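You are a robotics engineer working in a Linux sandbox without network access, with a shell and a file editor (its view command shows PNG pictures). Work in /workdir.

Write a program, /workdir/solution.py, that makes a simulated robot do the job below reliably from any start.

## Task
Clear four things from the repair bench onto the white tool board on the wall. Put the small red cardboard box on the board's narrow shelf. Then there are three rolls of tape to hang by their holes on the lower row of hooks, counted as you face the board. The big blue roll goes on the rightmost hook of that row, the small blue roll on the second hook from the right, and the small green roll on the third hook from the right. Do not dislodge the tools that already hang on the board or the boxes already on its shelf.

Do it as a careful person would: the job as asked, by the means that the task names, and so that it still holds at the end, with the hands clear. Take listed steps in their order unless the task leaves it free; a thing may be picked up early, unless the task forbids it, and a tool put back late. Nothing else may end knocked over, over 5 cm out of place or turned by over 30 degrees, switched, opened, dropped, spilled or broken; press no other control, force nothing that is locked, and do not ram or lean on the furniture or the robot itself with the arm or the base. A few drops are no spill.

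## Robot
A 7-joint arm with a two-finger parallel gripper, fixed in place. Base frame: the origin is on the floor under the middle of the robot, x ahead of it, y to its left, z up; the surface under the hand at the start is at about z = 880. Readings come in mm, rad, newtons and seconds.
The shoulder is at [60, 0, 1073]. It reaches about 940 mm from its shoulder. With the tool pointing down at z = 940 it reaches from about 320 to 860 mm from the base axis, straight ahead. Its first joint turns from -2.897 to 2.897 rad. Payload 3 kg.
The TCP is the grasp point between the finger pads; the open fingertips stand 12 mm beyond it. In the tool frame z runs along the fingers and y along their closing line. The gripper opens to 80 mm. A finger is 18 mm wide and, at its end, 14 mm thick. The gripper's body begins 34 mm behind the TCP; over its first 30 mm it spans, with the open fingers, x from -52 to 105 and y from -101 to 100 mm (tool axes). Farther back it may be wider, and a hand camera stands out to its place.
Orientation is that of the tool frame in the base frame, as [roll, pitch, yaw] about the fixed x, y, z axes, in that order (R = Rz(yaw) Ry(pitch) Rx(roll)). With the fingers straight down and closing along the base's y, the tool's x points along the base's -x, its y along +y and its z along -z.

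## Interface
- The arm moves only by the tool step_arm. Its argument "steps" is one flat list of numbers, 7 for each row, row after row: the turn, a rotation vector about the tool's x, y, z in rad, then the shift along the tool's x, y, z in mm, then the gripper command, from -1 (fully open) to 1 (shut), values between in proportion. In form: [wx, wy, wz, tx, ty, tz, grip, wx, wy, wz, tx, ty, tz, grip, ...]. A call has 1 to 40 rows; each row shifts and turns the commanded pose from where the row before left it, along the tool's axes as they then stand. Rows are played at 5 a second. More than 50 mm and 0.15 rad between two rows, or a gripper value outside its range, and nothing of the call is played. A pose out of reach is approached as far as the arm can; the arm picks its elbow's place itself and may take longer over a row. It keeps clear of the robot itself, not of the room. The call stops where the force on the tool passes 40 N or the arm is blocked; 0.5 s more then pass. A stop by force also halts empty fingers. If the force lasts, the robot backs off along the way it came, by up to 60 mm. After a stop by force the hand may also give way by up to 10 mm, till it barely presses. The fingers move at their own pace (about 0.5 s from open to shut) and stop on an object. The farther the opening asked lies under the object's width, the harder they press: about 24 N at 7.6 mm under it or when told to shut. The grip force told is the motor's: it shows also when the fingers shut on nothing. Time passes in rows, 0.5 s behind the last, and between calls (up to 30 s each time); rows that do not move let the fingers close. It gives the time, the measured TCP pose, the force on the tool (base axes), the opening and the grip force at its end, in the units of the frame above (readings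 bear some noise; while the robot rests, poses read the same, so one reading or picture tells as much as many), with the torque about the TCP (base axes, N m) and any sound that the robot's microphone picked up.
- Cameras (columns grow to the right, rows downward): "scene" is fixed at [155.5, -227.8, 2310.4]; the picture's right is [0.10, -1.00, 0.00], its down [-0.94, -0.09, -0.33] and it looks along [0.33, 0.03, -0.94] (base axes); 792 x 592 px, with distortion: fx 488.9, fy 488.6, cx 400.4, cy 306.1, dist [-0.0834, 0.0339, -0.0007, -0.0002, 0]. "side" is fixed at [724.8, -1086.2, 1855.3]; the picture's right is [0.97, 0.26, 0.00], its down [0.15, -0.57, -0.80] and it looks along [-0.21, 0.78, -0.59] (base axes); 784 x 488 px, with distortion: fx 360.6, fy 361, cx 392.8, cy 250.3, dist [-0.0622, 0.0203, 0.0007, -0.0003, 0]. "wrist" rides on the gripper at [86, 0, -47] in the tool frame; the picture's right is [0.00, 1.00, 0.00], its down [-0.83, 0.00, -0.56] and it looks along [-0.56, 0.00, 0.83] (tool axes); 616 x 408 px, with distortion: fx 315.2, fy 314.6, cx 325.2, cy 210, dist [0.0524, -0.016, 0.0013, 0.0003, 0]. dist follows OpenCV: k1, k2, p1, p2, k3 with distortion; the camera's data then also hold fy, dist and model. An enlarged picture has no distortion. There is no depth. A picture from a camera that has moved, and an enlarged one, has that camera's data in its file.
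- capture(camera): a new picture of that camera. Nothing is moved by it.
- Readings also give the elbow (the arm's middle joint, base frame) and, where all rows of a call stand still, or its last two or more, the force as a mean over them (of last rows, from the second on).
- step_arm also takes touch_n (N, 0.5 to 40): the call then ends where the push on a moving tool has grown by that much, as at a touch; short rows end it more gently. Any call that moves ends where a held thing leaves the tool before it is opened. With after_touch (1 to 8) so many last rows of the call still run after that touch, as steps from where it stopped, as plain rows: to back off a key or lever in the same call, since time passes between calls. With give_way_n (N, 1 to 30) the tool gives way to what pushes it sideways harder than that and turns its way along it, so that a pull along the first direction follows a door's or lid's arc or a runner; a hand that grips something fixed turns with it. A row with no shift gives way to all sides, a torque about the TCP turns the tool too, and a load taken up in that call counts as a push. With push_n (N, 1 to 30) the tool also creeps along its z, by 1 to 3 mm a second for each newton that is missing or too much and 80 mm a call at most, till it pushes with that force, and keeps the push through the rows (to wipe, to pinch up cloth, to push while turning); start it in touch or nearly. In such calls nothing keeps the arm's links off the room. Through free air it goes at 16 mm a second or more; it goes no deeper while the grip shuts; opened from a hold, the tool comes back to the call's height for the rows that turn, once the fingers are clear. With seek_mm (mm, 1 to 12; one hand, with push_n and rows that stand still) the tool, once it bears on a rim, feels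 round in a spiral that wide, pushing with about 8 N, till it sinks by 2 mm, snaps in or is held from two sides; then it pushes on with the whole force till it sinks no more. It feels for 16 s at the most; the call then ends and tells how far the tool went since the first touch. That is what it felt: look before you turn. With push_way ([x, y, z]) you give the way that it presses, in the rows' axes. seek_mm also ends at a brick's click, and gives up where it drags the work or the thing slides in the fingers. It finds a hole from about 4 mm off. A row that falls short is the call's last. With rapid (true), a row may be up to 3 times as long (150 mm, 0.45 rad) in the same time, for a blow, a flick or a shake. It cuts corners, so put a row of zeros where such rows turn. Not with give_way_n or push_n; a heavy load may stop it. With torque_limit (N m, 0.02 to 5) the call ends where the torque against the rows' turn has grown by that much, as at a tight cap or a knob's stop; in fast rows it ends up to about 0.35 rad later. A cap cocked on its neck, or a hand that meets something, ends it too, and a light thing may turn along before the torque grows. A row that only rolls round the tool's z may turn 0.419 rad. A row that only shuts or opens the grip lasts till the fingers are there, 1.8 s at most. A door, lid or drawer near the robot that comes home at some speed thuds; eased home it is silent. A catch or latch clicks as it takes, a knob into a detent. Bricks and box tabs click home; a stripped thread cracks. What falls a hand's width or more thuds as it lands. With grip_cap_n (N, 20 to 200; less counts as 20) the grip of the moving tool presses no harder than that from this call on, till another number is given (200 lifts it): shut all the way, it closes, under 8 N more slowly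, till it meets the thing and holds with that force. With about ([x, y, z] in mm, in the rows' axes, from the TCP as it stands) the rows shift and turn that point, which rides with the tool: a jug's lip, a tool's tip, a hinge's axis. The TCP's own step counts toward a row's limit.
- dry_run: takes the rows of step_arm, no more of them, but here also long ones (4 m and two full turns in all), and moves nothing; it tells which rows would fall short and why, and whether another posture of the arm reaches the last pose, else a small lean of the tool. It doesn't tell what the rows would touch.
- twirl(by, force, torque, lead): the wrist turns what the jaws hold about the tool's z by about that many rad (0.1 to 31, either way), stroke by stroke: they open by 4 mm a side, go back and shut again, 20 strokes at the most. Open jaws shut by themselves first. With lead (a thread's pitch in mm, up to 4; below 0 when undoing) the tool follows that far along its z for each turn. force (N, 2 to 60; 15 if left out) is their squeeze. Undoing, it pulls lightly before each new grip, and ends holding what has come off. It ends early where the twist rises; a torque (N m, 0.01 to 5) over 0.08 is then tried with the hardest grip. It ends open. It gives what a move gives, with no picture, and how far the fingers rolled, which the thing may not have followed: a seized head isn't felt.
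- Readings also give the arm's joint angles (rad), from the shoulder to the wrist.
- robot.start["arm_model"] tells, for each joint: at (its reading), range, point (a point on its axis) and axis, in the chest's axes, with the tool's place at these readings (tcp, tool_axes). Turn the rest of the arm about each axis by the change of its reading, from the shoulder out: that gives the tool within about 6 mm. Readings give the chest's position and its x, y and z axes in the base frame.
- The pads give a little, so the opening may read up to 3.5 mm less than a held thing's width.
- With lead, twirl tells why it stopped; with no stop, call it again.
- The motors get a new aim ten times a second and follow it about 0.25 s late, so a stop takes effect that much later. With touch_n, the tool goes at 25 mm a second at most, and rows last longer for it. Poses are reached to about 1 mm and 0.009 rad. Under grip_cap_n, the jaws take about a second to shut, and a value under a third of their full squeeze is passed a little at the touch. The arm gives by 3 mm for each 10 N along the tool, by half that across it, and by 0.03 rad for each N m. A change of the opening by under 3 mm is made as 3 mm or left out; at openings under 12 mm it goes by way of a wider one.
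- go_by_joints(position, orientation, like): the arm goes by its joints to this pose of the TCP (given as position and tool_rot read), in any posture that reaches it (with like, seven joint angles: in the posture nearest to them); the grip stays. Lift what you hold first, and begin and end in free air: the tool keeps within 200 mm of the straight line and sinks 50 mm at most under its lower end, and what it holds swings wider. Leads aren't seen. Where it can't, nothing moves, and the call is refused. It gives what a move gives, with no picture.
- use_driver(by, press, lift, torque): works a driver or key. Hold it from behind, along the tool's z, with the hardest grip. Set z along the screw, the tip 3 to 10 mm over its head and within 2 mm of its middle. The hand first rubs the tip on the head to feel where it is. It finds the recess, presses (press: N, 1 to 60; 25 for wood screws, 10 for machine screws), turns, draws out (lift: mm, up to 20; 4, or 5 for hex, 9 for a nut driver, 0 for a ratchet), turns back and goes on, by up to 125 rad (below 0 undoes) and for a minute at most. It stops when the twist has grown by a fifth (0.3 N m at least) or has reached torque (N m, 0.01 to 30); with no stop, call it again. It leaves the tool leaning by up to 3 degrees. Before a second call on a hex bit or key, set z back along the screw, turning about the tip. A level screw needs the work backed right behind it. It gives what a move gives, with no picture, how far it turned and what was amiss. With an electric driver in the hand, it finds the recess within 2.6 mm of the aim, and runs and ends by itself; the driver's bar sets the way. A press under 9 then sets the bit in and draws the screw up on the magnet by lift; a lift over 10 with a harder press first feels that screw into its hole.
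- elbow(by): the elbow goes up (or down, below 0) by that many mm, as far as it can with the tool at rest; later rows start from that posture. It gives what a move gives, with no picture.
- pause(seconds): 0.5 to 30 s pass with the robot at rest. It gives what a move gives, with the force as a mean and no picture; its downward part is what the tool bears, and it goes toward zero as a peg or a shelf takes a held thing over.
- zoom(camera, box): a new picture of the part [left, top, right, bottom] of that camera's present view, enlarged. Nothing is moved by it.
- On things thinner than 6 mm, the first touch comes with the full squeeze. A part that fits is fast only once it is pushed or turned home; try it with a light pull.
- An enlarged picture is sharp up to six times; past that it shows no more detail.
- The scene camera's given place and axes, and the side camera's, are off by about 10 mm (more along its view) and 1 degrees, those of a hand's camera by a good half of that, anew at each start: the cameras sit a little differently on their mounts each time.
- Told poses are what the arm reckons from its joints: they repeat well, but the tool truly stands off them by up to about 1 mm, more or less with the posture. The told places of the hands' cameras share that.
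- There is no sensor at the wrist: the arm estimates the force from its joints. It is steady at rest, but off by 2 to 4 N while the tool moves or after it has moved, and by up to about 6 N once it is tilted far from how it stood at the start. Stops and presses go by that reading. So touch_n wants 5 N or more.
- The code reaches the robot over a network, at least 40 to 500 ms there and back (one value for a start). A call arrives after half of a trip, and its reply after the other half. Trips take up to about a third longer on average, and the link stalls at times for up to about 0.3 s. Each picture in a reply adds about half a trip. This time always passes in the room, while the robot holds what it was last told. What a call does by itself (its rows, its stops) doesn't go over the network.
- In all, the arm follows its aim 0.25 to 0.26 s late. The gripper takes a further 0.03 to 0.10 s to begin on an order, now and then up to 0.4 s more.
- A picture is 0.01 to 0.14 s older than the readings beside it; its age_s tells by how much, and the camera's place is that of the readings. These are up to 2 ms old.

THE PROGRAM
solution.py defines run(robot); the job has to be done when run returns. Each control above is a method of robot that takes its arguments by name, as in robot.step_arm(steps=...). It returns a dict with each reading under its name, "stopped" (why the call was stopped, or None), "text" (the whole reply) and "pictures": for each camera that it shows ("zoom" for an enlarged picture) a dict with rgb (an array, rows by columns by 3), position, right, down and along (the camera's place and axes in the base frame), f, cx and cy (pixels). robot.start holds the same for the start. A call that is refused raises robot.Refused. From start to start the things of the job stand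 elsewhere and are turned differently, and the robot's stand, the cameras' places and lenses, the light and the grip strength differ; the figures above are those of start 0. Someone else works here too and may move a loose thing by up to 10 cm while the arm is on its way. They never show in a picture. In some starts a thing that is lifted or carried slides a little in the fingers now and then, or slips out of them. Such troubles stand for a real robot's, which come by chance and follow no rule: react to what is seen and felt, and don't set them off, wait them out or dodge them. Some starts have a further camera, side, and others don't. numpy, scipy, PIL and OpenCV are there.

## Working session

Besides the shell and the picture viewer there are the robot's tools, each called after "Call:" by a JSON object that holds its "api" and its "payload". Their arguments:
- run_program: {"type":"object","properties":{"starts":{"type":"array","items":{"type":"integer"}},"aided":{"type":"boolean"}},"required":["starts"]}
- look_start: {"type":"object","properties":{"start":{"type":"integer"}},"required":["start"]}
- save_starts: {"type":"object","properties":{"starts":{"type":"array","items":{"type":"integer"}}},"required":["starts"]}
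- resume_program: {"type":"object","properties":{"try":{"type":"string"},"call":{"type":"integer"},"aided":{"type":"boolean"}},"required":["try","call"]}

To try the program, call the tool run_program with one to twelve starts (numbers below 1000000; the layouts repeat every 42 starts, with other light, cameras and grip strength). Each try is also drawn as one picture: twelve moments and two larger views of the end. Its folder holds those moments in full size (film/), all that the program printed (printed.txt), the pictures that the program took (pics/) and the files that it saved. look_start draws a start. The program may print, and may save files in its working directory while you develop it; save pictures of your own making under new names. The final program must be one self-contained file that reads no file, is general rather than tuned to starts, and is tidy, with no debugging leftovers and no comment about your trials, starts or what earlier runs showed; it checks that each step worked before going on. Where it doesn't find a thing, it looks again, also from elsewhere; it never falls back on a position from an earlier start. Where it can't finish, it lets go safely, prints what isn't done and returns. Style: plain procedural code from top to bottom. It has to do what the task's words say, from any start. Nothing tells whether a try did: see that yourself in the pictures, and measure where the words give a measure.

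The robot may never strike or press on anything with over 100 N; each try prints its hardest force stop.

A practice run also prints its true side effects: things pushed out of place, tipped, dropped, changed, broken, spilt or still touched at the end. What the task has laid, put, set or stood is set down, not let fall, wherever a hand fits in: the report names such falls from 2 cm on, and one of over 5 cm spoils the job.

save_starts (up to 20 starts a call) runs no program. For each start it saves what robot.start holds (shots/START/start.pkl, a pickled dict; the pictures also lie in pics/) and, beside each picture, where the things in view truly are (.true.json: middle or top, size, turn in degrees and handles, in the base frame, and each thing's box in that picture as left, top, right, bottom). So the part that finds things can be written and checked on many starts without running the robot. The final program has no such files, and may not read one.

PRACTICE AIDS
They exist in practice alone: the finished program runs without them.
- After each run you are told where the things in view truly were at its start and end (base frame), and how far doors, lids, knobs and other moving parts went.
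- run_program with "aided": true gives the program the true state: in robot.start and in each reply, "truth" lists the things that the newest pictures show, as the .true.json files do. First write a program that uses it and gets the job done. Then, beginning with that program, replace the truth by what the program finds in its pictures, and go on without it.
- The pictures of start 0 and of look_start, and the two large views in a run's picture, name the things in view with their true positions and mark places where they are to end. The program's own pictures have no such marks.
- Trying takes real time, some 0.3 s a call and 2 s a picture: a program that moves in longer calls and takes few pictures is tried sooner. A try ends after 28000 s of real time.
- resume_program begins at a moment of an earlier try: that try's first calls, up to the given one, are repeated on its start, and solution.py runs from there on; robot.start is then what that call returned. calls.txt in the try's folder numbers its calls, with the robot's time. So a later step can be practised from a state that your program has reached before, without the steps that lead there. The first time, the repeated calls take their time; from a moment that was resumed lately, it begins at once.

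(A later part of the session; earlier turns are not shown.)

Call:
{"api": "run_program", "payload": {"starts": [30,31,32,33,34,35,36,37,38,39,40,41], "aided": false}}

```text
start 30: the program ran to its end; ended at 280 s after 171 calls; force stops 0; side effects: none; picture: runs/025_start30/film.png
truly, at the start (base frame, mm): fret wire box middle [423.0, -318.0, 900.0], turned -107.0 degrees; insulating tape middle [290.0, -230.0, 889.0], turned 90.0 degrees; bottom second tool board hook top [826.0, 194.0, 1503.0], turned -90.0 degrees; insulating tape middle [290.0, -340.0, 889.0], turned 90.0 degrees; bottom third tool board hook top [826.0, -34.0, 1503.0], turned -90.0 degrees; masking tape middle [330.0, -540.0, 892.0], turned 90.0 degrees; bottom right tool board hook top [819.0, -288.0, 1503.0], turned -90.0 degrees; screw box middle [827.0, 60.0, 1330.0], turned -93.0 degrees; d string tuning peg middle [520.0, -55.0, 979.0], turned to -0.0 degrees (shut 0.0, open 360.0); a string tuning peg middle [520.0, -15.0, 979.0], turned to -0.0 degrees (shut 0.0, open 360.0); low e tuning peg middle [520.0, 25.0, 979.0], turned to -0.0 degrees (shut 0.0, open 360.0); screw box middle [827.0, 132.0, 1330.0], turned -87.0 degrees; g string tuning peg middle [400.0, -55.0, 979.0], turned to 0.0 degrees (shut 0.0, open 360.0); b string tuning peg middle [400.0, -15.0, 979.0], turned to 0.0 degrees (shut 0.0, open 360.0); soldering iron middle [568.0, -197.0, 929.0], turned 0.0 degrees; high e tuning peg middle [400.0, 25.0, 979.0], turned to 0.0 degrees (shut 0.0, open 360.0)
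truly, at the end (base frame, mm): fret wire box middle [813.0, -105.0, 1328.0], turned 90.0 degrees; tool board shelf top [827.0, 80.0, 1308.0], turned -90.0 degrees; insulating tape middle [817.0, 194.0, 1487.0], turned 94.0 degrees; bottom second tool board hook top [826.0, 194.0, 1503.0], turned -90.0 degrees; insulating tape middle [820.0, -34.0, 1486.0], turned -8.0 degrees; bottom third tool board hook top [826.0, -34.0, 1503.0], turned -90.0 degrees; masking tape middle [811.0, -288.0, 1468.0], turned 90.0 degrees; bottom right tool board hook top [819.0, -288.0, 1503.0], turned -90.0 degrees; flat screwdriver middle [856.0, 270.0, 1607.0], turned -44.0 degrees; screw box middle [827.0, 132.0, 1330.0], turned -87.0 degrees; screw box middle [827.0, 60.0, 1330.0], turned -93.0 degrees; sleeving box middle [827.0, 230.0, 1323.0], turned -89.0 degrees; rubber mallet middle [816.0, 448.0, 1556.0], turned 179.0 degrees; nut driver middle [855.0, -111.0, 1599.0], turned -165.0 degrees
truly, parts that move: d string tuning peg turns from 0 (shut) to 360 (open) degrees: -0 at the start, -0 to -0 on the way, -0 at the end; a string tuning peg turns from 0 (shut) to 360 (open) degrees: -0 at the start, -0 to -0 on the way, -0 at the end; low e tuning peg turns from 0 (shut) to 360 (open) degrees: -0 at the start, -0 to -0 on the way, -0 at the end; g string tuning peg turns from 0 (shut) to 360 (open) degrees: 0 at the start, 0 to 0 on the way, 0 at the end; b string tuning peg turns from 0 (shut) to 360 (open) degrees: 0 at the start, 0 to 0 on the way, 0 at the end; high e tuning peg turns from 0 (shut) to 360 (open) degrees: 0 at the start, 0 to 0 on the way, 0 at the end; high e guitar string turns from -1 (shut) to 1 (open) degrees: 0 at the start, 0 to 0 on the way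, 0 at the end; b guitar string turns from -1 (shut) to 1 (open) degrees: 0 at the start, 0 to 0 on the way, 0 at the end
All four things are on the tool board.

start 31: the program ran to its end; ended at 238 s after 171 calls; force stops 0; side effects: none; picture: runs/025_start31/film.png
truly, at the start (base frame, mm): fret wire box middle [356.0, -292.0, 900.0], turned 92.0 degrees; insulating tape middle [290.0, -230.0, 889.0], turned 90.0 degrees; bottom second tool board hook top [826.0, 194.0, 1503.0], turned -90.0 degrees; insulating tape middle [290.0, -340.0, 889.0], turned 90.0 degrees; bottom third tool board hook top [826.0, -34.0, 1503.0], turned -90.0 degrees; masking tape middle [330.0, -540.0, 892.0], turned 90.0 degrees; bottom right tool board hook top [819.0, -288.0, 1503.0], turned -90.0 degrees; screw box middle [827.0, 60.0, 1330.0], turned -93.0 degrees; d string tuning peg middle [520.0, -55.0, 979.0], turned to -0.0 degrees (shut 0.0, open 360.0); a string tuning peg middle [520.0, -15.0, 979.0], turned to -0.0 degrees (shut 0.0, open 360.0); low e tuning peg middle [520.0, 25.0, 979.0], turned to -0.0 degrees (shut 0.0, open 360.0); screw box middle [827.0, 132.0, 1330.0], turned -87.0 degrees; g string tuning peg middle [400.0, -55.0, 979.0], turned to 0.0 degrees (shut 0.0, open 360.0); b string tuning peg middle [400.0, -15.0, 979.0], turned to 0.0 degrees (shut 0.0, open 360.0); soldering iron middle [568.0, -197.0, 929.0], turned 0.0 degrees; high e tuning peg middle [400.0, 25.0, 979.0], turned to 0.0 degrees (shut 0.0, open 360.0)
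truly, at the end (base frame, mm): fret wire box middle [819.0, -106.0, 1328.0], turned -89.0 degrees; tool board shelf top [827.0, 80.0, 1308.0], turned -90.0 degrees; insulating tape middle [818.0, 195.0, 1486.0], turned 93.0 degrees; bottom second tool board hook top [826.0, 194.0, 1503.0], turned -90.0 degrees; insulating tape middle [820.0, -34.0, 1486.0], turned -12.0 degrees; bottom third tool board hook top [826.0, -34.0, 1503.0], turned -90.0 degrees; masking tape middle [809.0, -288.0, 1468.0], turned 90.0 degrees; bottom right tool board hook top [819.0, -288.0, 1503.0], turned -90.0 degrees; flat screwdriver middle [856.0, 270.0, 1607.0], turned -44.0 degrees; screw box middle [827.0, 132.0, 1330.0], turned -87.0 degrees; sleeving box middle [827.0, 230.0, 1323.0], turned -89.0 degrees; screw box middle [827.0, 60.0, 1330.0], turned -93.0 degrees; rubber mallet middle [816.0, 448.0, 1556.0], turned 179.0 degrees; nut driver middle [855.0, -111.0, 1599.0], turned -165.0 degrees
truly, parts that move: d string tuning peg turns from 0 (shut) to 360 (open) degrees: -0 at the start, -0 to -0 on the way, -0 at the end; a string tuning peg turns from 0 (shut) to 360 (open) degrees: -0 at the start, -0 to -0 on the way, -0 at the end; low e tuning peg turns from 0 (shut) to 360 (open) degrees: -0 at the start, -0 to -0 on the way, -0 at the end; g string tuning peg turns from 0 (shut) to 360 (open) degrees: 0 at the start, 0 to 0 on the way, 0 at the end; b string tuning peg turns from 0 (shut) to 360 (open) degrees: 0 at the start, 0 to 0 on the way, 0 at the end; high e tuning peg turns from 0 (shut) to 360 (open) degrees: 0 at the start, 0 to 0 on the way, 0 at the end; high e guitar string turns from -1 (shut) to 1 (open) degrees: 0 at the start, 0 to 0 on the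 way, 0 at the end; b guitar string turns from -1 (shut) to 1 (open) degrees: 0 at the start, 0 to 0 on the way, 0 at the end
All four things are on the tool board.

start 32: the program ran to its end; ended at 276 s after 174 calls; force stops 0; side effects: none; picture: runs/025_start32/film.png
truly, at the start (base frame, mm): fret wire box middle [470.0, 110.0, 900.0], turned -132.0 degrees; tool board shelf top [457.0, 712.0, 1308.0], turned -45.0 degrees; insulating tape middle [297.0, 113.0, 889.0], turned 135.0 degrees; bottom second tool board hook top [376.0, 792.0, 1503.0], turned -45.0 degrees; insulating tape middle [375.0, 35.0, 889.0], turned 135.0 degrees; bottom third tool board hook top [537.0, 630.0, 1503.0], turned -45.0 degrees; masking tape middle [544.0, -78.0, 892.0], turned 135.0 degrees; bottom right tool board hook top [712.0, 446.0, 1503.0], turned -45.0 degrees; spare knob middle [894.0, 191.0, 1212.0], turned -23.0 degrees; spare knob middle [920.0, 165.0, 1212.0], turned -73.0 degrees; boxed valve middle [879.0, 207.0, 1480.0], turned -45.0 degrees; spare knob middle [920.0, 218.0, 1212.0], turned 169.0 degrees; boxed valve middle [901.0, 185.0, 1480.0], turned -45.0 degrees; soldering station switch middle [528.0, 198.0, 917.0], turned to -18.0 degrees (shut -18.0, open 18.0); boxed valve middle [922.0, 162.0, 1480.0], turned -45.0 degrees; spare knob middle [946.0, 192.0, 1212.0], turned -116.0 degrees
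truly, at the end (base frame, mm): fret wire box middle [574.0, 570.0, 1328.0], turned 139.0 degrees; tool board shelf top [457.0, 712.0, 1308.0], turned -45.0 degrees; insulating tape middle [371.0, 788.0, 1486.0], turned -43.0 degrees; bottom second tool board hook top [376.0, 792.0, 1503.0], turned -45.0 degrees; insulating tape middle [532.0, 626.0, 1487.0], turned -54.0 degrees; bottom third tool board hook top [537.0, 630.0, 1503.0], turned -45.0 degrees; masking tape middle [706.0, 440.0, 1468.0], turned 136.0 degrees; bottom right tool board hook top [712.0, 446.0, 1503.0], turned -45.0 degrees; flat screwdriver middle [344.0, 867.0, 1607.0], turned 1.0 degrees; screw box middle [421.0, 749.0, 1330.0], turned -42.0 degrees; screw box middle [472.0, 698.0, 1330.0], turned -48.0 degrees; sleeving box middle [351.0, 818.0, 1323.0], turned -44.0 degrees; nut driver middle [612.0, 597.0, 1599.0], turned -120.0 degrees; rubber mallet middle [189.0, 965.0, 1556.0], turned -136.0 degrees
truly, parts that move: soldering station switch turns from -18 (shut) to 18 (open) degrees: -18 at the start, -18 to -18 on the way, -18 at the end; low e tuning peg turns from 0 (shut) to 360 (open) degrees: -0 at the start, -0 to -0 on the way, -0 at the end; a string tuning peg turns from 0 (shut) to 360 (open) degrees: -0 at the start, -0 to -0 on the way, -0 at the end; high e tuning peg turns from 0 (shut) to 360 (open) degrees: 0 at the start, 0 to 0 on the way, 0 at the end; d string tuning peg turns from 0 (shut) to 360 (open) degrees: -0 at the start, -0 to -0 on the way, -0 at the end; b string tuning peg turns from 0 (shut) to 360 (open) degrees: 0 at the start, 0 to 0 on the way, 0 at the end; g string tuning peg turns from 0 (shut) to 360 (open) degrees: 0 at the start, 0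 to 0 on the way, 0 at the end; high e guitar string turns from -1 (shut) to 1 (open) degrees: 0 at the start, 0 to 0 on the way, 0 at the end
All four things are on the tool board.

start 33: the program ran to its end; ended at 435 s after 243 calls; force stops 0; side effects: none; picture: runs/025_start33/film.png
truly, at the start (base frame, mm): fret wire box middle [452.0, -234.0, 900.0], turned -117.0 degrees; tool board shelf top [877.0, 180.0, 1308.0], turned -90.0 degrees; insulating tape middle [340.0, -130.0, 889.0], turned 90.0 degrees; bottom second tool board hook top [876.0, 294.0, 1503.0], turned -90.0 degrees; insulating tape middle [340.0, -240.0, 889.0], turned 90.0 degrees; bottom third tool board hook top [876.0, 66.0, 1503.0], turned -90.0 degrees; masking tape middle [380.0, -440.0, 892.0], turned 90.0 degrees; bottom right tool board hook top [869.0, -188.0, 1503.0], turned -90.0 degrees; d string tuning peg middle [570.0, 45.0, 979.0], turned to -0.0 degrees (shut 0.0, open 360.0); a string tuning peg middle [570.0, 85.0, 979.0], turned to -0.0 degrees (shut 0.0, open 360.0); g string tuning peg middle [450.0, 45.0, 979.0], turned to 0.0 degrees (shut 0.0, open 360.0); screw box middle [877.0, 160.0, 1330.0], turned -93.0 degrees; low e tuning peg middle [570.0, 125.0, 979.0], turned to -0.0 degrees (shut 0.0, open 360.0); b string tuning peg middle [450.0, 85.0, 979.0], turned to 0.0 degrees (shut 0.0, open 360.0); soldering iron middle [618.0, -97.0, 929.0], turned 0.0 degrees; screw box middle [877.0, 232.0, 1330.0], turned -87.0 degrees
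truly, at the end (base frame, mm): fret wire box middle [865.0, -3.0, 1328.0], turned -91.0 degrees; tool board shelf top [877.0, 180.0, 1308.0], turned -90.0 degrees; insulating tape middle [883.0, 294.0, 1486.0], turned 91.0 degrees; bottom second tool board hook top [876.0, 294.0, 1503.0], turned -90.0 degrees; insulating tape middle [869.0, 66.0, 1486.0], turned 93.0 degrees; bottom third tool board hook top [876.0, 66.0, 1503.0], turned -90.0 degrees; masking tape middle [860.0, -188.0, 1468.0], turned 89.0 degrees; bottom right tool board hook top [869.0, -188.0, 1503.0], turned -90.0 degrees; flat screwdriver middle [906.0, 370.0, 1607.0], turned -44.0 degrees; screw box middle [877.0, 232.0, 1330.0], turned -87.0 degrees; screw box middle [877.0, 160.0, 1330.0], turned -93.0 degrees; sleeving box middle [877.0, 330.0, 1323.0], turned -89.0 degrees; nut driver middle [905.0, -11.0, 1599.0], turned -165.0 degrees; rubber mallet middle [866.0, 548.0, 1556.0], turned 179.0 degrees
truly, parts that move: d string tuning peg turns from 0 (shut) to 360 (open) degrees: -0 at the start, -0 to -0 on the way, -0 at the end; a string tuning peg turns from 0 (shut) to 360 (open) degrees: -0 at the start, -0 to -0 on the way, -0 at the end; g string tuning peg turns from 0 (shut) to 360 (open) degrees: 0 at the start, 0 to 0 on the way, 0 at the end; low e tuning peg turns from 0 (shut) to 360 (open) degrees: -0 at the start, -0 to -0 on the way, -0 at the end; b string tuning peg turns from 0 (shut) to 360 (open) degrees: 0 at the start, 0 to 0 on the way, 0 at the end; high e guitar string turns from -1 (shut) to 1 (open) degrees: 0 at the start, 0 to 0 on the way, 0 at the end; b guitar string turns from -1 (shut) to 1 (open) degrees: 0 at the start, 0 to 0 on the way, 0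 at the end; g guitar string turns from -1 (shut) to 1 (open) degrees: 0 at the start, 0 to 0 on the way, 0 at the end
Trouble with the small blue roll: it is no longer where it was.
All four things are on the tool board.

start 34: the program ran to its end; ended at 237 s after 171 calls; force stops 0; side effects: none; picture: runs/025_start34/film.png
truly, at the start (base frame, mm): fret wire box middle [398.0, -298.0, 900.0], turned -97.0 degrees; tool board shelf top [827.0, 180.0, 1308.0], turned -90.0 degrees; insulating tape middle [290.0, -130.0, 889.0], turned 90.0 degrees; bottom second tool board hook top [826.0, 294.0, 1503.0], turned -90.0 degrees; insulating tape middle [290.0, -240.0, 889.0], turned 90.0 degrees; bottom third tool board hook top [826.0, 66.0, 1503.0], turned -90.0 degrees; masking tape middle [330.0, -440.0, 892.0], turned 90.0 degrees; bottom right tool board hook top [819.0, -188.0, 1503.0], turned -90.0 degrees; screw box middle [827.0, 160.0, 1330.0], turned -93.0 degrees; d string tuning peg middle [520.0, 45.0, 979.0], turned to -0.0 degrees (shut 0.0, open 360.0); a string tuning peg middle [520.0, 85.0, 979.0], turned to -0.0 degrees (shut 0.0, open 360.0); low e tuning peg middle [520.0, 125.0, 979.0], turned to -0.0 degrees (shut 0.0, open 360.0); screw box middle [827.0, 232.0, 1330.0], turned -87.0 degrees; g string tuning peg middle [400.0, 45.0, 979.0], turned to 0.0 degrees (shut 0.0, open 360.0); soldering iron middle [568.0, -97.0, 929.0], turned 0.0 degrees; b string tuning peg middle [400.0, 85.0, 979.0], turned to 0.0 degrees (shut 0.0, open 360.0)
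truly, at the end (base frame, mm): fret wire box middle [808.0, -4.0, 1328.0], turned -86.0 degrees; tool board shelf top [827.0, 180.0, 1308.0], turned -90.0 degrees; insulating tape middle [819.0, 294.0, 1486.0], turned -88.0 degrees; bottom second tool board hook top [826.0, 294.0, 1503.0], turned -90.0 degrees; insulating tape middle [818.0, 66.0, 1486.0], turned 95.0 degrees; bottom third tool board hook top [826.0, 66.0, 1503.0], turned -90.0 degrees; masking tape middle [812.0, -189.0, 1468.0], turned 91.0 degrees; bottom right tool board hook top [819.0, -188.0, 1503.0], turned -90.0 degrees; flat screwdriver middle [856.0, 370.0, 1607.0], turned -44.0 degrees; screw box middle [827.0, 232.0, 1330.0], turned -87.0 degrees; screw box middle [827.0, 160.0, 1330.0], turned -93.0 degrees; sleeving box middle [827.0, 330.0, 1323.0], turned -89.0 degrees; nut driver middle [855.0, -11.0, 1599.0], turned -165.0 degrees; rubber mallet middle [816.0, 548.0, 1556.0], turned 179.0 degrees
truly, parts that move: d string tuning peg turns from 0 (shut) to 360 (open) degrees: -0 at the start, -0 to -0 on the way, -0 at the end; a string tuning peg turns from 0 (shut) to 360 (open) degrees: -0 at the start, -0 to -0 on the way, -0 at the end; low e tuning peg turns from 0 (shut) to 360 (open) degrees: -0 at the start, -0 to -0 on the way, -0 at the end; g string tuning peg turns from 0 (shut) to 360 (open) degrees: 0 at the start, 0 to 0 on the way, 0 at the end; b string tuning peg turns from 0 (shut) to 360 (open) degrees: 0 at the start, 0 to 0 on the way, 0 at the end; high e tuning peg turns from 0 (shut) to 360 (open) degrees: 0 at the start, 0 to 0 on the way, 0 at the end; high e guitar string turns from -1 (shut) to 1 (open) degrees: 0 at the start, 0 to 0 on the way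, 0 at the end; b guitar string turns from -1 (shut) to 1 (open) degrees: 0 at the start, 0 to 0 on the way, 0 at the end
All four things are on the tool board.

start 35: the program ran to its end; ended at 383 s after 271 calls; force stops 0; side effects: none; picture: runs/025_start35/film.png
truly, at the start (base frame, mm): fret wire box middle [398.0, -322.0, 900.0], turned -142.0 degrees; tool board shelf top [827.0, 180.0, 1308.0], turned -90.0 degrees; insulating tape middle [290.0, -130.0, 889.0], turned 90.0 degrees; bottom second tool board hook top [826.0, 294.0, 1503.0], turned -90.0 degrees; insulating tape middle [290.0, -240.0, 889.0], turned 90.0 degrees; bottom third tool board hook top [826.0, 66.0, 1503.0], turned -90.0 degrees; masking tape middle [330.0, -440.0, 892.0], turned 90.0 degrees; bottom right tool board hook top [819.0, -188.0, 1503.0], turned -90.0 degrees; screw box middle [827.0, 160.0, 1330.0], turned -93.0 degrees; d string tuning peg middle [520.0, 45.0, 979.0], turned to -0.0 degrees (shut 0.0, open 360.0); a string tuning peg middle [520.0, 85.0, 979.0], turned to -0.0 degrees (shut 0.0, open 360.0); low e tuning peg middle [520.0, 125.0, 979.0], turned to -0.0 degrees (shut 0.0, open 360.0); screw box middle [827.0, 232.0, 1330.0], turned -87.0 degrees; g string tuning peg middle [400.0, 45.0, 979.0], turned to 0.0 degrees (shut 0.0, open 360.0); soldering iron middle [568.0, -97.0, 929.0], turned 0.0 degrees; b string tuning peg middle [400.0, 85.0, 979.0], turned to 0.0 degrees (shut 0.0, open 360.0)
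truly, at the end (base frame, mm): fret wire box middle [819.0, -7.0, 1328.0], turned -90.0 degrees; tool board shelf top [827.0, 180.0, 1308.0], turned -90.0 degrees; insulating tape middle [819.0, 295.0, 1486.0], turned -89.0 degrees; bottom second tool board hook top [826.0, 294.0, 1503.0], turned -90.0 degrees; insulating tape middle [821.0, 66.0, 1486.0], turned -83.0 degrees; bottom third tool board hook top [826.0, 66.0, 1503.0], turned -90.0 degrees; masking tape middle [809.0, -188.0, 1468.0], turned 91.0 degrees; bottom right tool board hook top [819.0, -188.0, 1503.0], turned -90.0 degrees; flat screwdriver middle [856.0, 370.0, 1607.0], turned -44.0 degrees; screw box middle [827.0, 232.0, 1330.0], turned -87.0 degrees; screw box middle [827.0, 160.0, 1330.0], turned -93.0 degrees; sleeving box middle [827.0, 330.0, 1323.0], turned -89.0 degrees; nut driver middle [855.0, -11.0, 1599.0], turned -165.0 degrees; rubber mallet middle [816.0, 548.0, 1556.0], turned 179.0 degrees
truly, parts that move: d string tuning peg turns from 0 (shut) to 360 (open) degrees: -0 at the start, -0 to -0 on the way, -0 at the end; a string tuning peg turns from 0 (shut) to 360 (open) degrees: -0 at the start, -0 to -0 on the way, -0 at the end; low e tuning peg turns from 0 (shut) to 360 (open) degrees: -0 at the start, -0 to -0 on the way, -0 at the end; g string tuning peg turns from 0 (shut) to 360 (open) degrees: 0 at the start, 0 to 0 on the way, 0 at the end; b string tuning peg turns from 0 (shut) to 360 (open) degrees: 0 at the start, 0 to 0 on the way, 0 at the end; high e tuning peg turns from 0 (shut) to 360 (open) degrees: 0 at the start, 0 to 0 on the way, 0 at the end; high e guitar string turns from -1 (shut) to 1 (open) degrees: 0 at the start, 0 to 0 on the way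, 0 at the end; b guitar string turns from -1 (shut) to 1 (open) degrees: 0 at the start, 0 to 0 on the way, 0 at the end
Trouble with the red box: it is no longer where it was.
Trouble with the small blue roll: it slipped out of the fingers.
Trouble with the small blue roll: it slipped out of the fingers.
Trouble with the small blue roll: it slipped out of the fingers.
All four things are on the tool board.

start 36: the program ran to its end; ended at 250 s after 171 calls; force stops 0; side effects: none; picture: runs/025_start36/film.png
truly, at the start (base frame, mm): fret wire box middle [406.0, -415.0, 900.0], turned 111.0 degrees; insulating tape middle [290.0, -230.0, 889.0], turned 90.0 degrees; bottom second tool board hook top [826.0, 194.0, 1503.0], turned -90.0 degrees; insulating tape middle [290.0, -340.0, 889.0], turned 90.0 degrees; bottom third tool board hook top [826.0, -34.0, 1503.0], turned -90.0 degrees; masking tape middle [330.0, -540.0, 892.0], turned 90.0 degrees; bottom right tool board hook top [819.0, -288.0, 1503.0], turned -90.0 degrees; screw box middle [827.0, 60.0, 1330.0], turned -93.0 degrees; d string tuning peg middle [520.0, -55.0, 979.0], turned to -0.0 degrees (shut 0.0, open 360.0); a string tuning peg middle [520.0, -15.0, 979.0], turned to -0.0 degrees (shut 0.0, open 360.0); low e tuning peg middle [520.0, 25.0, 979.0], turned to -0.0 degrees (shut 0.0, open 360.0); g string tuning peg middle [400.0, -55.0, 979.0], turned to 0.0 degrees (shut 0.0, open 360.0); screw box middle [827.0, 132.0, 1330.0], turned -87.0 degrees; b string tuning peg middle [400.0, -15.0, 979.0], turned to 0.0 degrees (shut 0.0, open 360.0); soldering iron middle [568.0, -197.0, 929.0], turned 0.0 degrees; high e tuning peg middle [400.0,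 25.0, 979.0], turned to 0.0 degrees (shut 0.0, open 360.0)
truly, at the end (base frame, mm): fret wire box middle [819.0, -105.0, 1328.0], turned 90.0 degrees; tool board shelf top [827.0, 80.0, 1308.0], turned -90.0 degrees; insulating tape middle [820.0, 195.0, 1487.0], turned 93.0 degrees; bottom second tool board hook top [826.0, 194.0, 1503.0], turned -90.0 degrees; insulating tape middle [820.0, -34.0, 1486.0], turned -16.0 degrees; bottom third tool board hook top [826.0, -34.0, 1503.0], turned -90.0 degrees; masking tape middle [809.0, -288.0, 1468.0], turned 90.0 degrees; bottom right tool board hook top [819.0, -288.0, 1503.0], turned -90.0 degrees; flat screwdriver middle [856.0, 270.0, 1607.0], turned -44.0 degrees; screw box middle [827.0, 132.0, 1330.0], turned -87.0 degrees; sleeving box middle [827.0, 230.0, 1323.0], turned -89.0 degrees; screw box middle [827.0, 60.0, 1330.0], turned -93.0 degrees; rubber mallet middle [816.0, 448.0, 1556.0], turned 179.0 degrees; nut driver middle [855.0, -111.0, 1599.0], turned -165.0 degrees
truly, parts that move: d string tuning peg turns from 0 (shut) to 360 (open) degrees: -0 at the start, -0 to -0 on the way, -0 at the end; a string tuning peg turns from 0 (shut) to 360 (open) degrees: -0 at the start, -0 to -0 on the way, -0 at the end; low e tuning peg turns from 0 (shut) to 360 (open) degrees: -0 at the start, -0 to -0 on the way, -0 at the end; g string tuning peg turns from 0 (shut) to 360 (open) degrees: 0 at the start, 0 to 0 on the way, 0 at the end; b string tuning peg turns from 0 (shut) to 360 (open) degrees: 0 at the start, 0 to 0 on the way, 0 at the end; high e tuning peg turns from 0 (shut) to 360 (open) degrees: 0 at the start, 0 to 0 on the way, 0 at the end; high e guitar string turns from -1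 (shut) to 1 (open) degrees: 0 at the start, 0 to 0 on the way, 0 at the end; b guitar string turns from -1 (shut) to 1 (open) degrees: 0 at the start, 0 to 0 on the way, 0 at the end
All four things are on the tool board.

start 37: the program ran to its end; ended at 355 s after 249 calls; force stops 0; side effects: none; picture: runs/025_start37/film.png
truly, at the start (base frame, mm): fret wire box middle [482.0, 175.0, 900.0], turned 158.0 degrees; tool board shelf top [457.0, 783.0, 1308.0], turned -45.0 degrees; insulating tape middle [297.0, 184.0, 889.0], turned 135.0 degrees; bottom second tool board hook top [376.0, 863.0, 1503.0], turned -45.0 degrees; insulating tape middle [375.0, 106.0, 889.0], turned 135.0 degrees; bottom third tool board hook top [537.0, 701.0, 1503.0], turned -45.0 degrees; masking tape middle [544.0, -7.0, 892.0], turned 135.0 degrees; bottom right tool board hook top [712.0, 517.0, 1503.0], turned -45.0 degrees; valve heater switch middle [669.0, -109.0, 972.0], turned to -18.0 degrees (shut -18.0, open 18.0); valve type dial middle [728.0, -170.0, 969.0], turned to -50.0 degrees (shut -50.0, open 50.0); solvent dish middle [628.0, -192.0, 889.0], turned -45.0 degrees; valve test button middle [799.0, -240.0, 963.0], slid to -0.0 (shut 0.0, open 3.0); valve tester middle [778.0, -141.0, 927.0], turned -45.0 degrees
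truly, at the end (base frame, mm): fret wire box middle [582.0, 644.0, 1328.0], turned -44.0 degrees; tool board shelf top [457.0, 783.0, 1308.0], turned -45.0 degrees; insulating tape middle [384.0, 871.0, 1486.0], turned 139.0 degrees; bottom second tool board hook top [376.0, 863.0, 1503.0], turned -45.0 degrees; insulating tape middle [533.0, 697.0, 1487.0], turned 139.0 degrees; bottom third tool board hook top [537.0, 701.0, 1503.0], turned -45.0 degrees; masking tape middle [708.0, 512.0, 1467.0], turned 134.0 degrees; bottom right tool board hook top [712.0, 517.0, 1503.0], turned -45.0 degrees; flat screwdriver middle [344.0, 938.0, 1607.0], turned 1.0 degrees; screw box middle [421.0, 820.0, 1330.0], turned -42.0 degrees; screw box middle [472.0, 769.0, 1330.0], turned -48.0 degrees; sleeving box middle [351.0, 889.0, 1323.0], turned -44.0 degrees; nut driver middle [612.0, 668.0, 1599.0], turned -120.0 degrees; rubber mallet middle [189.0, 1036.0, 1556.0], turned -136.0 degrees
truly, parts that move: valve heater switch turns from -18 (shut) to 18 (open) degrees: -18 at the start, -18 to -18 on the way, -18 at the end; valve type dial turns from -50 (shut) to 50 (open) degrees: -50 at the start, -50 to -50 on the way, -50 at the end; valve test button slides from 0 (shut) to 3 (open) mm: -0 at the start, -0 to -0 on the way, -0 at the end; low e tuning peg turns from 0 (shut) to 360 (open) degrees: -0 at the start, -0 to -0 on the way, -0 at the end; a string tuning peg turns from 0 (shut) to 360 (open) degrees: -0 at the start, -0 to -0 on the way, -0 at the end; d string tuning peg turns from 0 (shut) to 360 (open) degrees: -0 at the start, -0 to -0 on the way, -0 at the end; high e tuning peg turns from 0 (shut) to 360 (open) degrees: 0 at the start, 0 to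 0 on the way, 0 at the end; g string tuning peg turns from 0 (shut) to 360 (open) degrees: 0 at the start, 0 to 0 on the way, 0 at the end
Trouble with the red box: it slipped out of the fingers.
All four things are on the tool board.

start 38: the program ran to its end; ended at 313 s after 174 calls; force stops 0; side effects: none; picture: runs/025_start38/film.png
truly, at the start (base frame, mm): fret wire box middle [375.0, 140.0, 900.0], turned -164.0 degrees; tool board shelf top [457.0, 712.0, 1308.0], turned -45.0 degrees; insulating tape middle [290.0, 109.0, 889.0], turned 130.0 degrees; bottom second tool board hook top [376.0, 792.0, 1503.0], turned -45.0 degrees; insulating tape middle [375.0, 35.0, 889.0], turned 135.0 degrees; bottom third tool board hook top [537.0, 630.0, 1503.0], turned -45.0 degrees; masking tape middle [544.0, -78.0, 892.0], turned 135.0 degrees; bottom right tool board hook top [712.0, 446.0, 1503.0], turned -45.0 degrees; spare knob middle [894.0, 191.0, 1212.0], turned -23.0 degrees; boxed valve middle [879.0, 207.0, 1480.0], turned -45.0 degrees; spare knob middle [920.0, 165.0, 1212.0], turned -73.0 degrees; spare knob middle [920.0, 218.0, 1212.0], turned 169.0 degrees; boxed valve middle [901.0, 185.0, 1480.0], turned -45.0 degrees; soldering station switch middle [528.0, 198.0, 917.0], turned to -18.0 degrees (shut -18.0, open 18.0); boxed valve middle [922.0, 162.0, 1480.0], turned -45.0 degrees; spare knob middle [946.0, 192.0, 1212.0], turned -116.0 degrees
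truly, at the end (base frame, mm): fret wire box middle [575.0, 567.0, 1328.0], turned 140.0 degrees; tool board shelf top [457.0, 712.0, 1308.0], turned -45.0 degrees; insulating tape middle [372.0, 788.0, 1487.0], turned -42.0 degrees; bottom second tool board hook top [376.0, 792.0, 1503.0], turned -45.0 degrees; insulating tape middle [532.0, 625.0, 1487.0], turned -55.0 degrees; bottom third tool board hook top [537.0, 630.0, 1503.0], turned -45.0 degrees; masking tape middle [706.0, 439.0, 1468.0], turned 136.0 degrees; bottom right tool board hook top [712.0, 446.0, 1503.0], turned -45.0 degrees; flat screwdriver middle [344.0, 867.0, 1607.0], turned 1.0 degrees; screw box middle [421.0, 749.0, 1330.0], turned -42.0 degrees; screw box middle [472.0, 698.0, 1330.0], turned -48.0 degrees; sleeving box middle [351.0, 818.0, 1323.0], turned -44.0 degrees; nut driver middle [612.0, 597.0, 1599.0], turned -120.0 degrees; rubber mallet middle [189.0, 965.0, 1556.0], turned -136.0 degrees
truly, parts that move: soldering station switch turns from -18 (shut) to 18 (open) degrees: -18 at the start, -18 to -18 on the way, -18 at the end; low e tuning peg turns from 0 (shut) to 360 (open) degrees: -0 at the start, -0 to -0 on the way, -0 at the end; a string tuning peg turns from 0 (shut) to 360 (open) degrees: -0 at the start, -0 to -0 on the way, -0 at the end; high e tuning peg turns from 0 (shut) to 360 (open) degrees: 0 at the start, 0 to 0 on the way, 0 at the end; d string tuning peg turns from 0 (shut) to 360 (open) degrees: -0 at the start, -0 to -0 on the way, -0 at the end; b string tuning peg turns from 0 (shut) to 360 (open) degrees: 0 at the start, 0 to 0 on the way, 0 at the end; g string tuning peg turns from 0 (shut) to 360 (open) degrees: 0 at the start, 0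 to 0 on the way, 0 at the end; high e guitar string turns from -1 (shut) to 1 (open) degrees: 0 at the start, 0 to 0 on the way, 0 at the end
All four things are on the tool board.

start 39: the program ran to its end; ended at 330 s after 171 calls; force stops 0; side effects: none; picture: runs/025_start39/film.png
truly, at the start (base frame, mm): fret wire box middle [455.0, -376.0, 900.0], turned -74.0 degrees; tool board shelf top [877.0, 30.0, 1308.0], turned -90.0 degrees; insulating tape middle [340.0, -280.0, 889.0], turned 90.0 degrees; bottom second tool board hook top [876.0, 144.0, 1503.0], turned -90.0 degrees; insulating tape middle [340.0, -390.0, 889.0], turned 90.0 degrees; bottom third tool board hook top [876.0, -84.0, 1503.0], turned -90.0 degrees; masking tape middle [380.0, -590.0, 892.0], turned 90.0 degrees; bottom right tool board hook top [869.0, -338.0, 1503.0], turned -90.0 degrees; screw box middle [877.0, 82.0, 1330.0], turned -87.0 degrees; sleeving box middle [877.0, 180.0, 1323.0], turned -89.0 degrees; screw box middle [877.0, 10.0, 1330.0], turned -93.0 degrees; low e tuning peg middle [570.0, -25.0, 979.0], turned to -0.0 degrees (shut 0.0, open 360.0); a string tuning peg middle [570.0, -65.0, 979.0], turned to -0.0 degrees (shut 0.0, open 360.0); high e tuning peg middle [450.0, -25.0, 979.0], turned to 0.0 degrees (shut 0.0, open 360.0); low e guitar string middle [533.0, 320.0, 999.0], turned to 0.0 degrees (shut -1.0, open 1.0); a guitar string middle [524.0, 320.0, 999.0], turned to 0.0 degrees (shut -1.0, open 1.0)
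truly, at the end (base frame, mm): fret wire box middle [857.0, -153.0, 1328.0], turned 90.0 degrees; tool board shelf top [877.0, 30.0, 1308.0], turned -90.0 degrees; insulating tape middle [869.0, 144.0, 1486.0], turned 92.0 degrees; bottom second tool board hook top [876.0, 144.0, 1503.0], turned -90.0 degrees; insulating tape middle [868.0, -84.0, 1486.0], turned -85.0 degrees; bottom third tool board hook top [876.0, -84.0, 1503.0], turned -90.0 degrees; masking tape middle [858.0, -338.0, 1468.0], turned 85.0 degrees; bottom right tool board hook top [869.0, -338.0, 1503.0], turned -90.0 degrees; flat screwdriver middle [906.0, 220.0, 1607.0], turned -44.0 degrees; screw box middle [877.0, 82.0, 1330.0], turned -87.0 degrees; sleeving box middle [877.0, 180.0, 1323.0], turned -89.0 degrees; screw box middle [877.0, 10.0, 1330.0], turned -93.0 degrees; rubber mallet middle [866.0, 398.0, 1556.0], turned 179.0 degrees; nut driver middle [905.0, -161.0, 1599.0], turned -165.0 degrees
truly, parts that move: low e tuning peg turns from 0 (shut) to 360 (open) degrees: -0 at the start, -0 to -0 on the way, -0 at the end; a string tuning peg turns from 0 (shut) to 360 (open) degrees: -0 at the start, -0 to -0 on the way, -0 at the end; high e tuning peg turns from 0 (shut) to 360 (open) degrees: 0 at the start, 0 to 0 on the way, 0 at the end; low e guitar string turns from -1 (shut) to 1 (open) degrees: 0 at the start, 0 to 0 on the way, 0 at the end; a guitar string turns from -1 (shut) to 1 (open) degrees: 0 at the start, 0 to 0 on the way, 0 at the end; d string tuning peg turns from 0 (shut) to 360 (open) degrees: -0 at the start, -0 to -0 on the way, -0 at the end; b string tuning peg turns from 0 (shut) to 360 (open) degrees: 0 at the start, 0 to 0 on the way, 0 at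 the end; g string tuning peg turns from 0 (shut) to 360 (open) degrees: 0 at the start, 0 to 0 on the way, 0 at the end
All four things are on the tool board.

start 40: the program ran to its end; ended at 272 s after 194 calls; force stops 0; side effects: none; picture: runs/025_start40/film.png
truly, at the start (base frame, mm): fret wire box middle [282.0, -337.0, 900.0], turned 4.0 degrees; tool board shelf top [827.0, 180.0, 1308.0], turned -90.0 degrees; insulating tape middle [290.0, -130.0, 889.0], turned 90.0 degrees; bottom second tool board hook top [826.0, 294.0, 1503.0], turned -90.0 degrees; insulating tape middle [290.0, -240.0, 889.0], turned 90.0 degrees; bottom third tool board hook top [826.0, 66.0, 1503.0], turned -90.0 degrees; masking tape middle [330.0, -440.0, 892.0], turned 90.0 degrees; bottom right tool board hook top [819.0, -188.0, 1503.0], turned -90.0 degrees; screw box middle [827.0, 160.0, 1330.0], turned -93.0 degrees; d string tuning peg middle [520.0, 45.0, 979.0], turned to -0.0 degrees (shut 0.0, open 360.0); a string tuning peg middle [520.0, 85.0, 979.0], turned to -0.0 degrees (shut 0.0, open 360.0); low e tuning peg middle [520.0, 125.0, 979.0], turned to -0.0 degrees (shut 0.0, open 360.0); screw box middle [827.0, 232.0, 1330.0], turned -87.0 degrees; g string tuning peg middle [400.0, 45.0, 979.0], turned to 0.0 degrees (shut 0.0, open 360.0); soldering iron middle [568.0, -97.0, 929.0], turned 0.0 degrees; b string tuning peg middle [400.0, 85.0, 979.0], turned to 0.0 degrees (shut 0.0, open 360.0)
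truly, at the end (base frame, mm): fret wire box middle [815.0, -7.0, 1328.0], turned 90.0 degrees; tool board shelf top [827.0, 180.0, 1308.0], turned -90.0 degrees; insulating tape middle [820.0, 294.0, 1486.0], turned -89.0 degrees; bottom second tool board hook top [826.0, 294.0, 1503.0], turned -90.0 degrees; insulating tape middle [819.0, 66.0, 1486.0], turned 92.0 degrees; bottom third tool board hook top [826.0, 66.0, 1503.0], turned -90.0 degrees; masking tape middle [809.0, -188.0, 1468.0], turned 92.0 degrees; bottom right tool board hook top [819.0, -188.0, 1503.0], turned -90.0 degrees; flat screwdriver middle [856.0, 370.0, 1607.0], turned -44.0 degrees; screw box middle [827.0, 232.0, 1330.0], turned -87.0 degrees; screw box middle [827.0, 160.0, 1330.0], turned -93.0 degrees; sleeving box middle [827.0, 330.0, 1323.0], turned -89.0 degrees; nut driver middle [855.0, -11.0, 1599.0], turned -165.0 degrees; rubber mallet middle [816.0, 548.0, 1556.0], turned 179.0 degrees
truly, parts that move: d string tuning peg turns from 0 (shut) to 360 (open) degrees: -0 at the start, -0 to -0 on the way, -0 at the end; a string tuning peg turns from 0 (shut) to 360 (open) degrees: -0 at the start, -0 to -0 on the way, -0 at the end; low e tuning peg turns from 0 (shut) to 360 (open) degrees: -0 at the start, -0 to -0 on the way, -0 at the end; g string tuning peg turns from 0 (shut) to 360 (open) degrees: 0 at the start, 0 to 0 on the way, 0 at the end; b string tuning peg turns from 0 (shut) to 360 (open) degrees: 0 at the start, 0 to 0 on the way, 0 at the end; high e tuning peg turns from 0 (shut) to 360 (open) degrees: 0 at the start, 0 to 0 on the way, 0 at the end; high e guitar string turns from -1 (shut) to 1 (open) degrees: 0 at the start, 0 to 0 on the way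, 0 at the end; b guitar string turns from -1 (shut) to 1 (open) degrees: 0 at the start, 0 to 0 on the way, 0 at the end
Trouble with the red box: it is no longer where it was.
All four things are on the tool board.

start 41: the program ran to its end; ended at 258 s after 194 calls; force stops 0; side effects: none; picture: runs/025_start41/film.png
truly, at the start (base frame, mm): fret wire box middle [406.0, -384.0, 900.0], turned -179.0 degrees; tool board shelf top [827.0, 80.0, 1308.0], turned -90.0 degrees; insulating tape middle [290.0, -230.0, 889.0], turned 90.0 degrees; bottom second tool board hook top [826.0, 194.0, 1503.0], turned -90.0 degrees; insulating tape middle [290.0, -340.0, 889.0], turned 90.0 degrees; bottom third tool board hook top [826.0, -34.0, 1503.0], turned -90.0 degrees; masking tape middle [330.0, -540.0, 892.0], turned 90.0 degrees; bottom right tool board hook top [819.0, -288.0, 1503.0], turned -90.0 degrees; screw box middle [827.0, 60.0, 1330.0], turned -93.0 degrees; d string tuning peg middle [520.0, -55.0, 979.0], turned to -0.0 degrees (shut 0.0, open 360.0); a string tuning peg middle [520.0, -15.0, 979.0], turned to -0.0 degrees (shut 0.0, open 360.0); low e tuning peg middle [520.0, 25.0, 979.0], turned to -0.0 degrees (shut 0.0, open 360.0); g string tuning peg middle [400.0, -55.0, 979.0], turned to 0.0 degrees (shut 0.0, open 360.0); screw box middle [827.0, 132.0, 1330.0], turned -87.0 degrees; b string tuning peg middle [400.0, -15.0, 979.0], turned to 0.0 degrees (shut 0.0, open 360.0); soldering iron middle [568.0, -197.0, 929.0], turned 0.0 degrees
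truly, at the end (base frame, mm): fret wire box middle [817.0, -106.0, 1328.0], turned -90.0 degrees; tool board shelf top [827.0, 80.0, 1308.0], turned -90.0 degrees; insulating tape middle [820.0, 194.0, 1487.0], turned 100.0 degrees; bottom second tool board hook top [826.0, 194.0, 1503.0], turned -90.0 degrees; insulating tape middle [825.0, -34.0, 1486.0], turned 89.0 degrees; bottom third tool board hook top [826.0, -34.0, 1503.0], turned -90.0 degrees; masking tape middle [810.0, -288.0, 1468.0], turned 90.0 degrees; bottom right tool board hook top [819.0, -288.0, 1503.0], turned -90.0 degrees; flat screwdriver middle [856.0, 270.0, 1607.0], turned -44.0 degrees; screw box middle [827.0, 132.0, 1330.0], turned -87.0 degrees; screw box middle [827.0, 60.0, 1330.0], turned -93.0 degrees; sleeving box middle [827.0, 230.0, 1323.0], turned -89.0 degrees; rubber mallet middle [816.0, 448.0, 1556.0], turned 179.0 degrees; nut driver middle [855.0, -111.0, 1599.0], turned -165.0 degrees
truly, parts that move: d string tuning peg turns from 0 (shut) to 360 (open) degrees: -0 at the start, -0 to -0 on the way, -0 at the end; a string tuning peg turns from 0 (shut) to 360 (open) degrees: -0 at the start, -0 to -0 on the way, -0 at the end; low e tuning peg turns from 0 (shut) to 360 (open) degrees: -0 at the start, -0 to -0 on the way, -0 at the end; g string tuning peg turns from 0 (shut) to 360 (open) degrees: 0 at the start, 0 to 0 on the way, 0 at the end; b string tuning peg turns from 0 (shut) to 360 (open) degrees: 0 at the start, 0 to 0 on the way, 0 at the end; high e tuning peg turns from 0 (shut) to 360 (open) degrees: 0 at the start, 0 to 0 on the way, 0 at the end; high e guitar string turns from -1 (shut) to 1 (open) degrees: 0 at the start, 0 to 0 on the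 way, 0 at the end; b guitar string turns from -1 (shut) to 1 (open) degrees: 0 at the start, 0 to 0 on the way, 0 at the end
Trouble with the big blue roll: it is no longer where it was.
All four things are on the tool board.
```

```bash
cd /workdir && cat src/*.py | diff - solution.py | head -20; wc -l solution.py; python3 -m py_compile solution.py && echo ok; grep -n "open(\|truth\|imwrite\|\.save(\|pickle" solution.py | head; ls runs | tail -14
```

```text
1332 solution.py
ok
024_start68
024_start69
025_start30
025_start31
025_start32
025_start33
025_start34
025_start35
025_start36
025_start37
025_start38
025_start39
025_start40
025_start41
```

View /workdir/runs/025_start35/film.png

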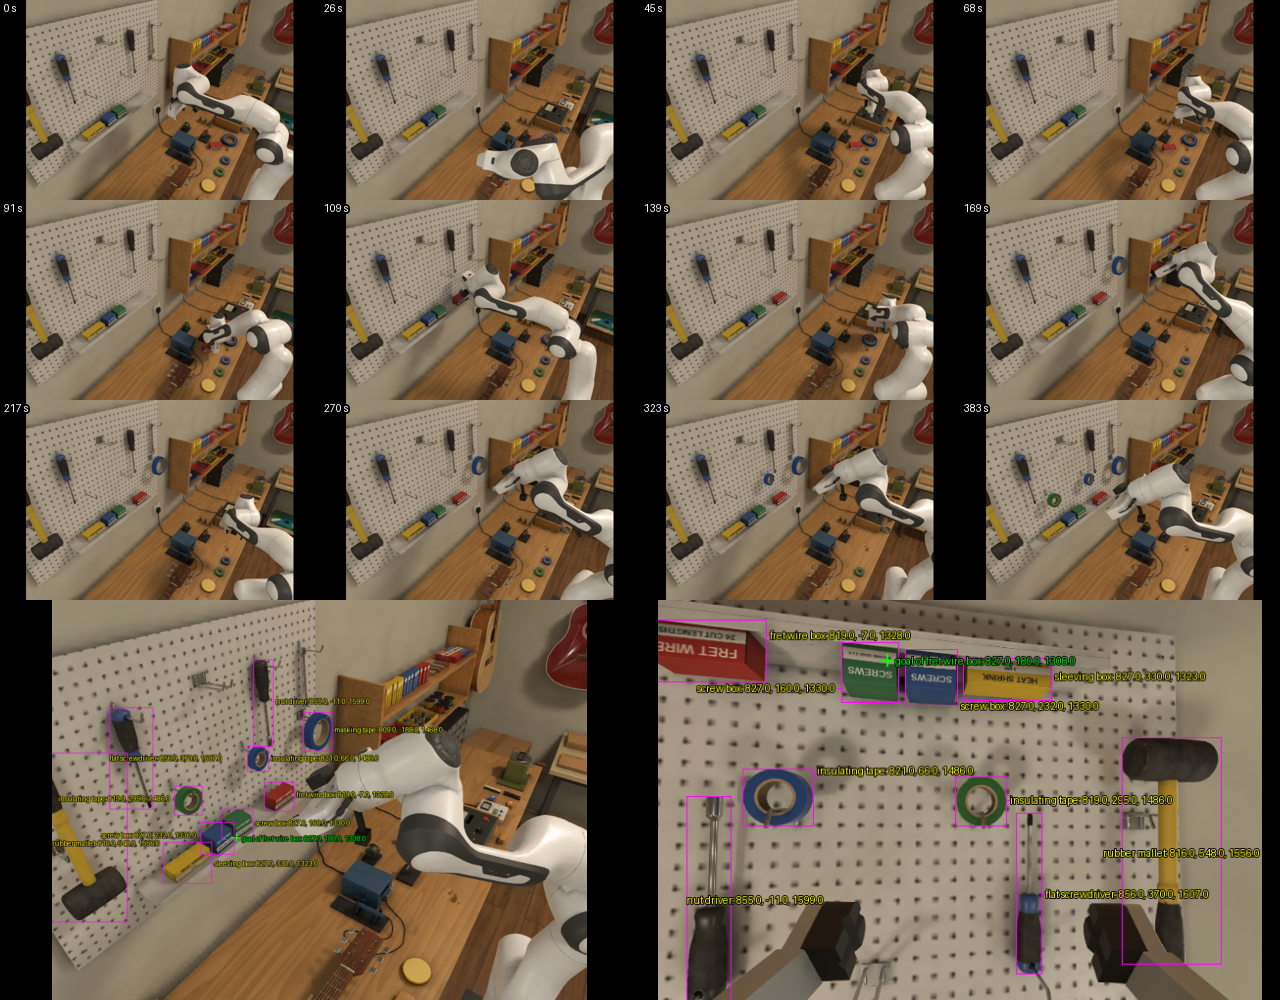

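View /workdir/runs/025_start37/film.png

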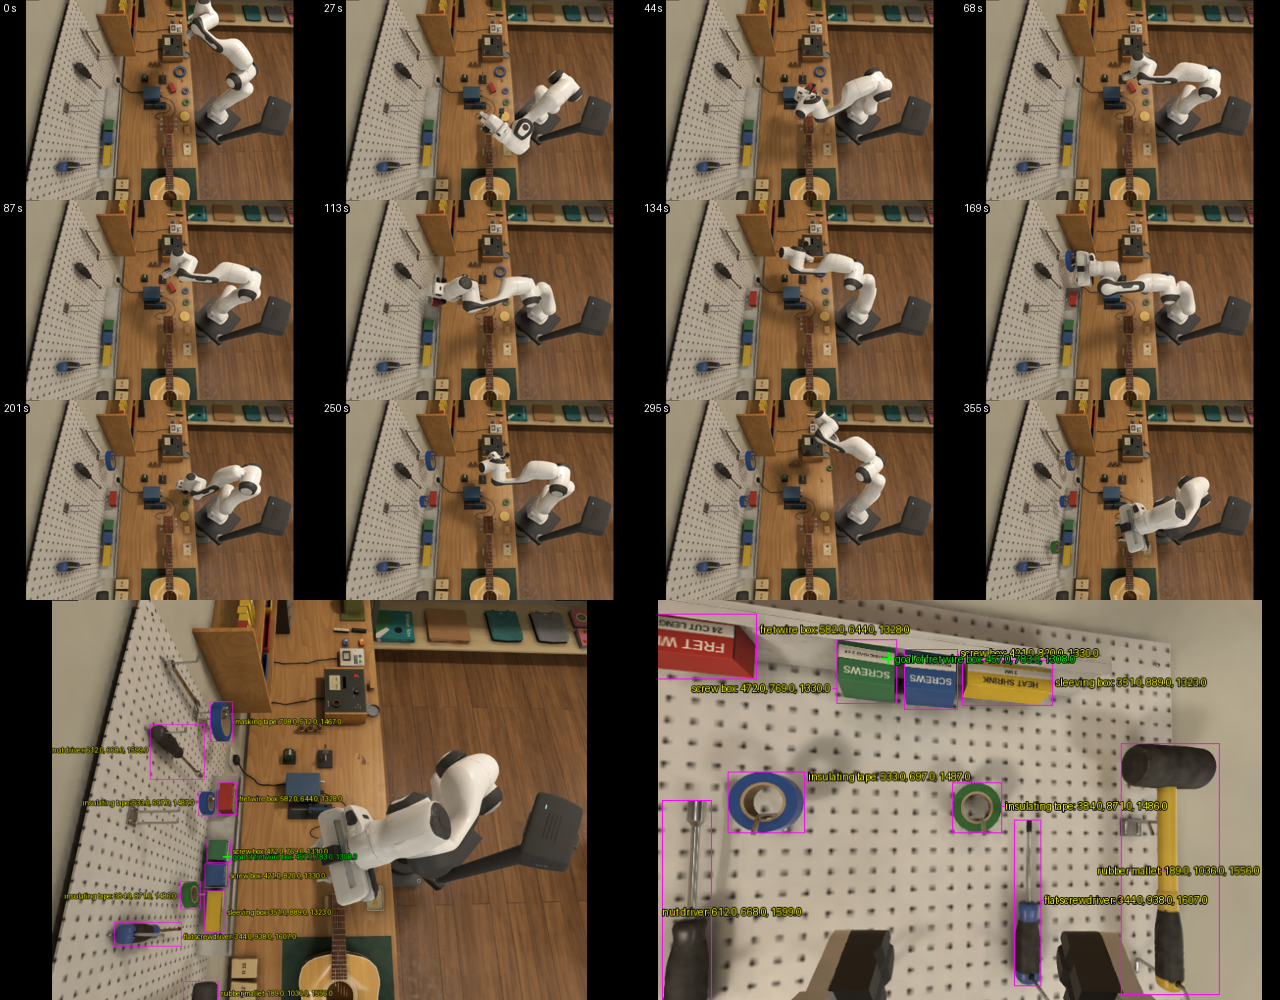

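```bash
cd /workdir && for s in 30 31 32 33 34 35 36 37 38 39 40 41; do echo "== $s"; cat runs/025_start$s/printed.txt; done
```

```text
== 30
All four things are on the tool board.
== 31
All four things are on the tool board.
== 32
All four things are on the tool board.
== 33
Trouble with the small blue roll: it is no longer where it was.
All four things are on the tool board.
== 34
All four things are on the tool board.
== 35
Trouble with the red box: it is no longer where it was.
Trouble with the small blue roll: it slipped out of the fingers.
Trouble with the small blue roll: it slipped out of the fingers.
Trouble with the small blue roll: it slipped out of the fingers.
All four things are on the tool board.
== 36
All four things are on the tool board.
== 37
Trouble with the red box: it slipped out of the fingers.
All four things are on the tool board.
== 38
All four things are on the tool board.
== 39
All four things are on the tool board.
== 40
Trouble with the red box: it is no longer where it was.
All four things are on the tool board.
== 41
Trouble with the big blue roll: it is no longer where it was.
All four things are on the tool board.
```

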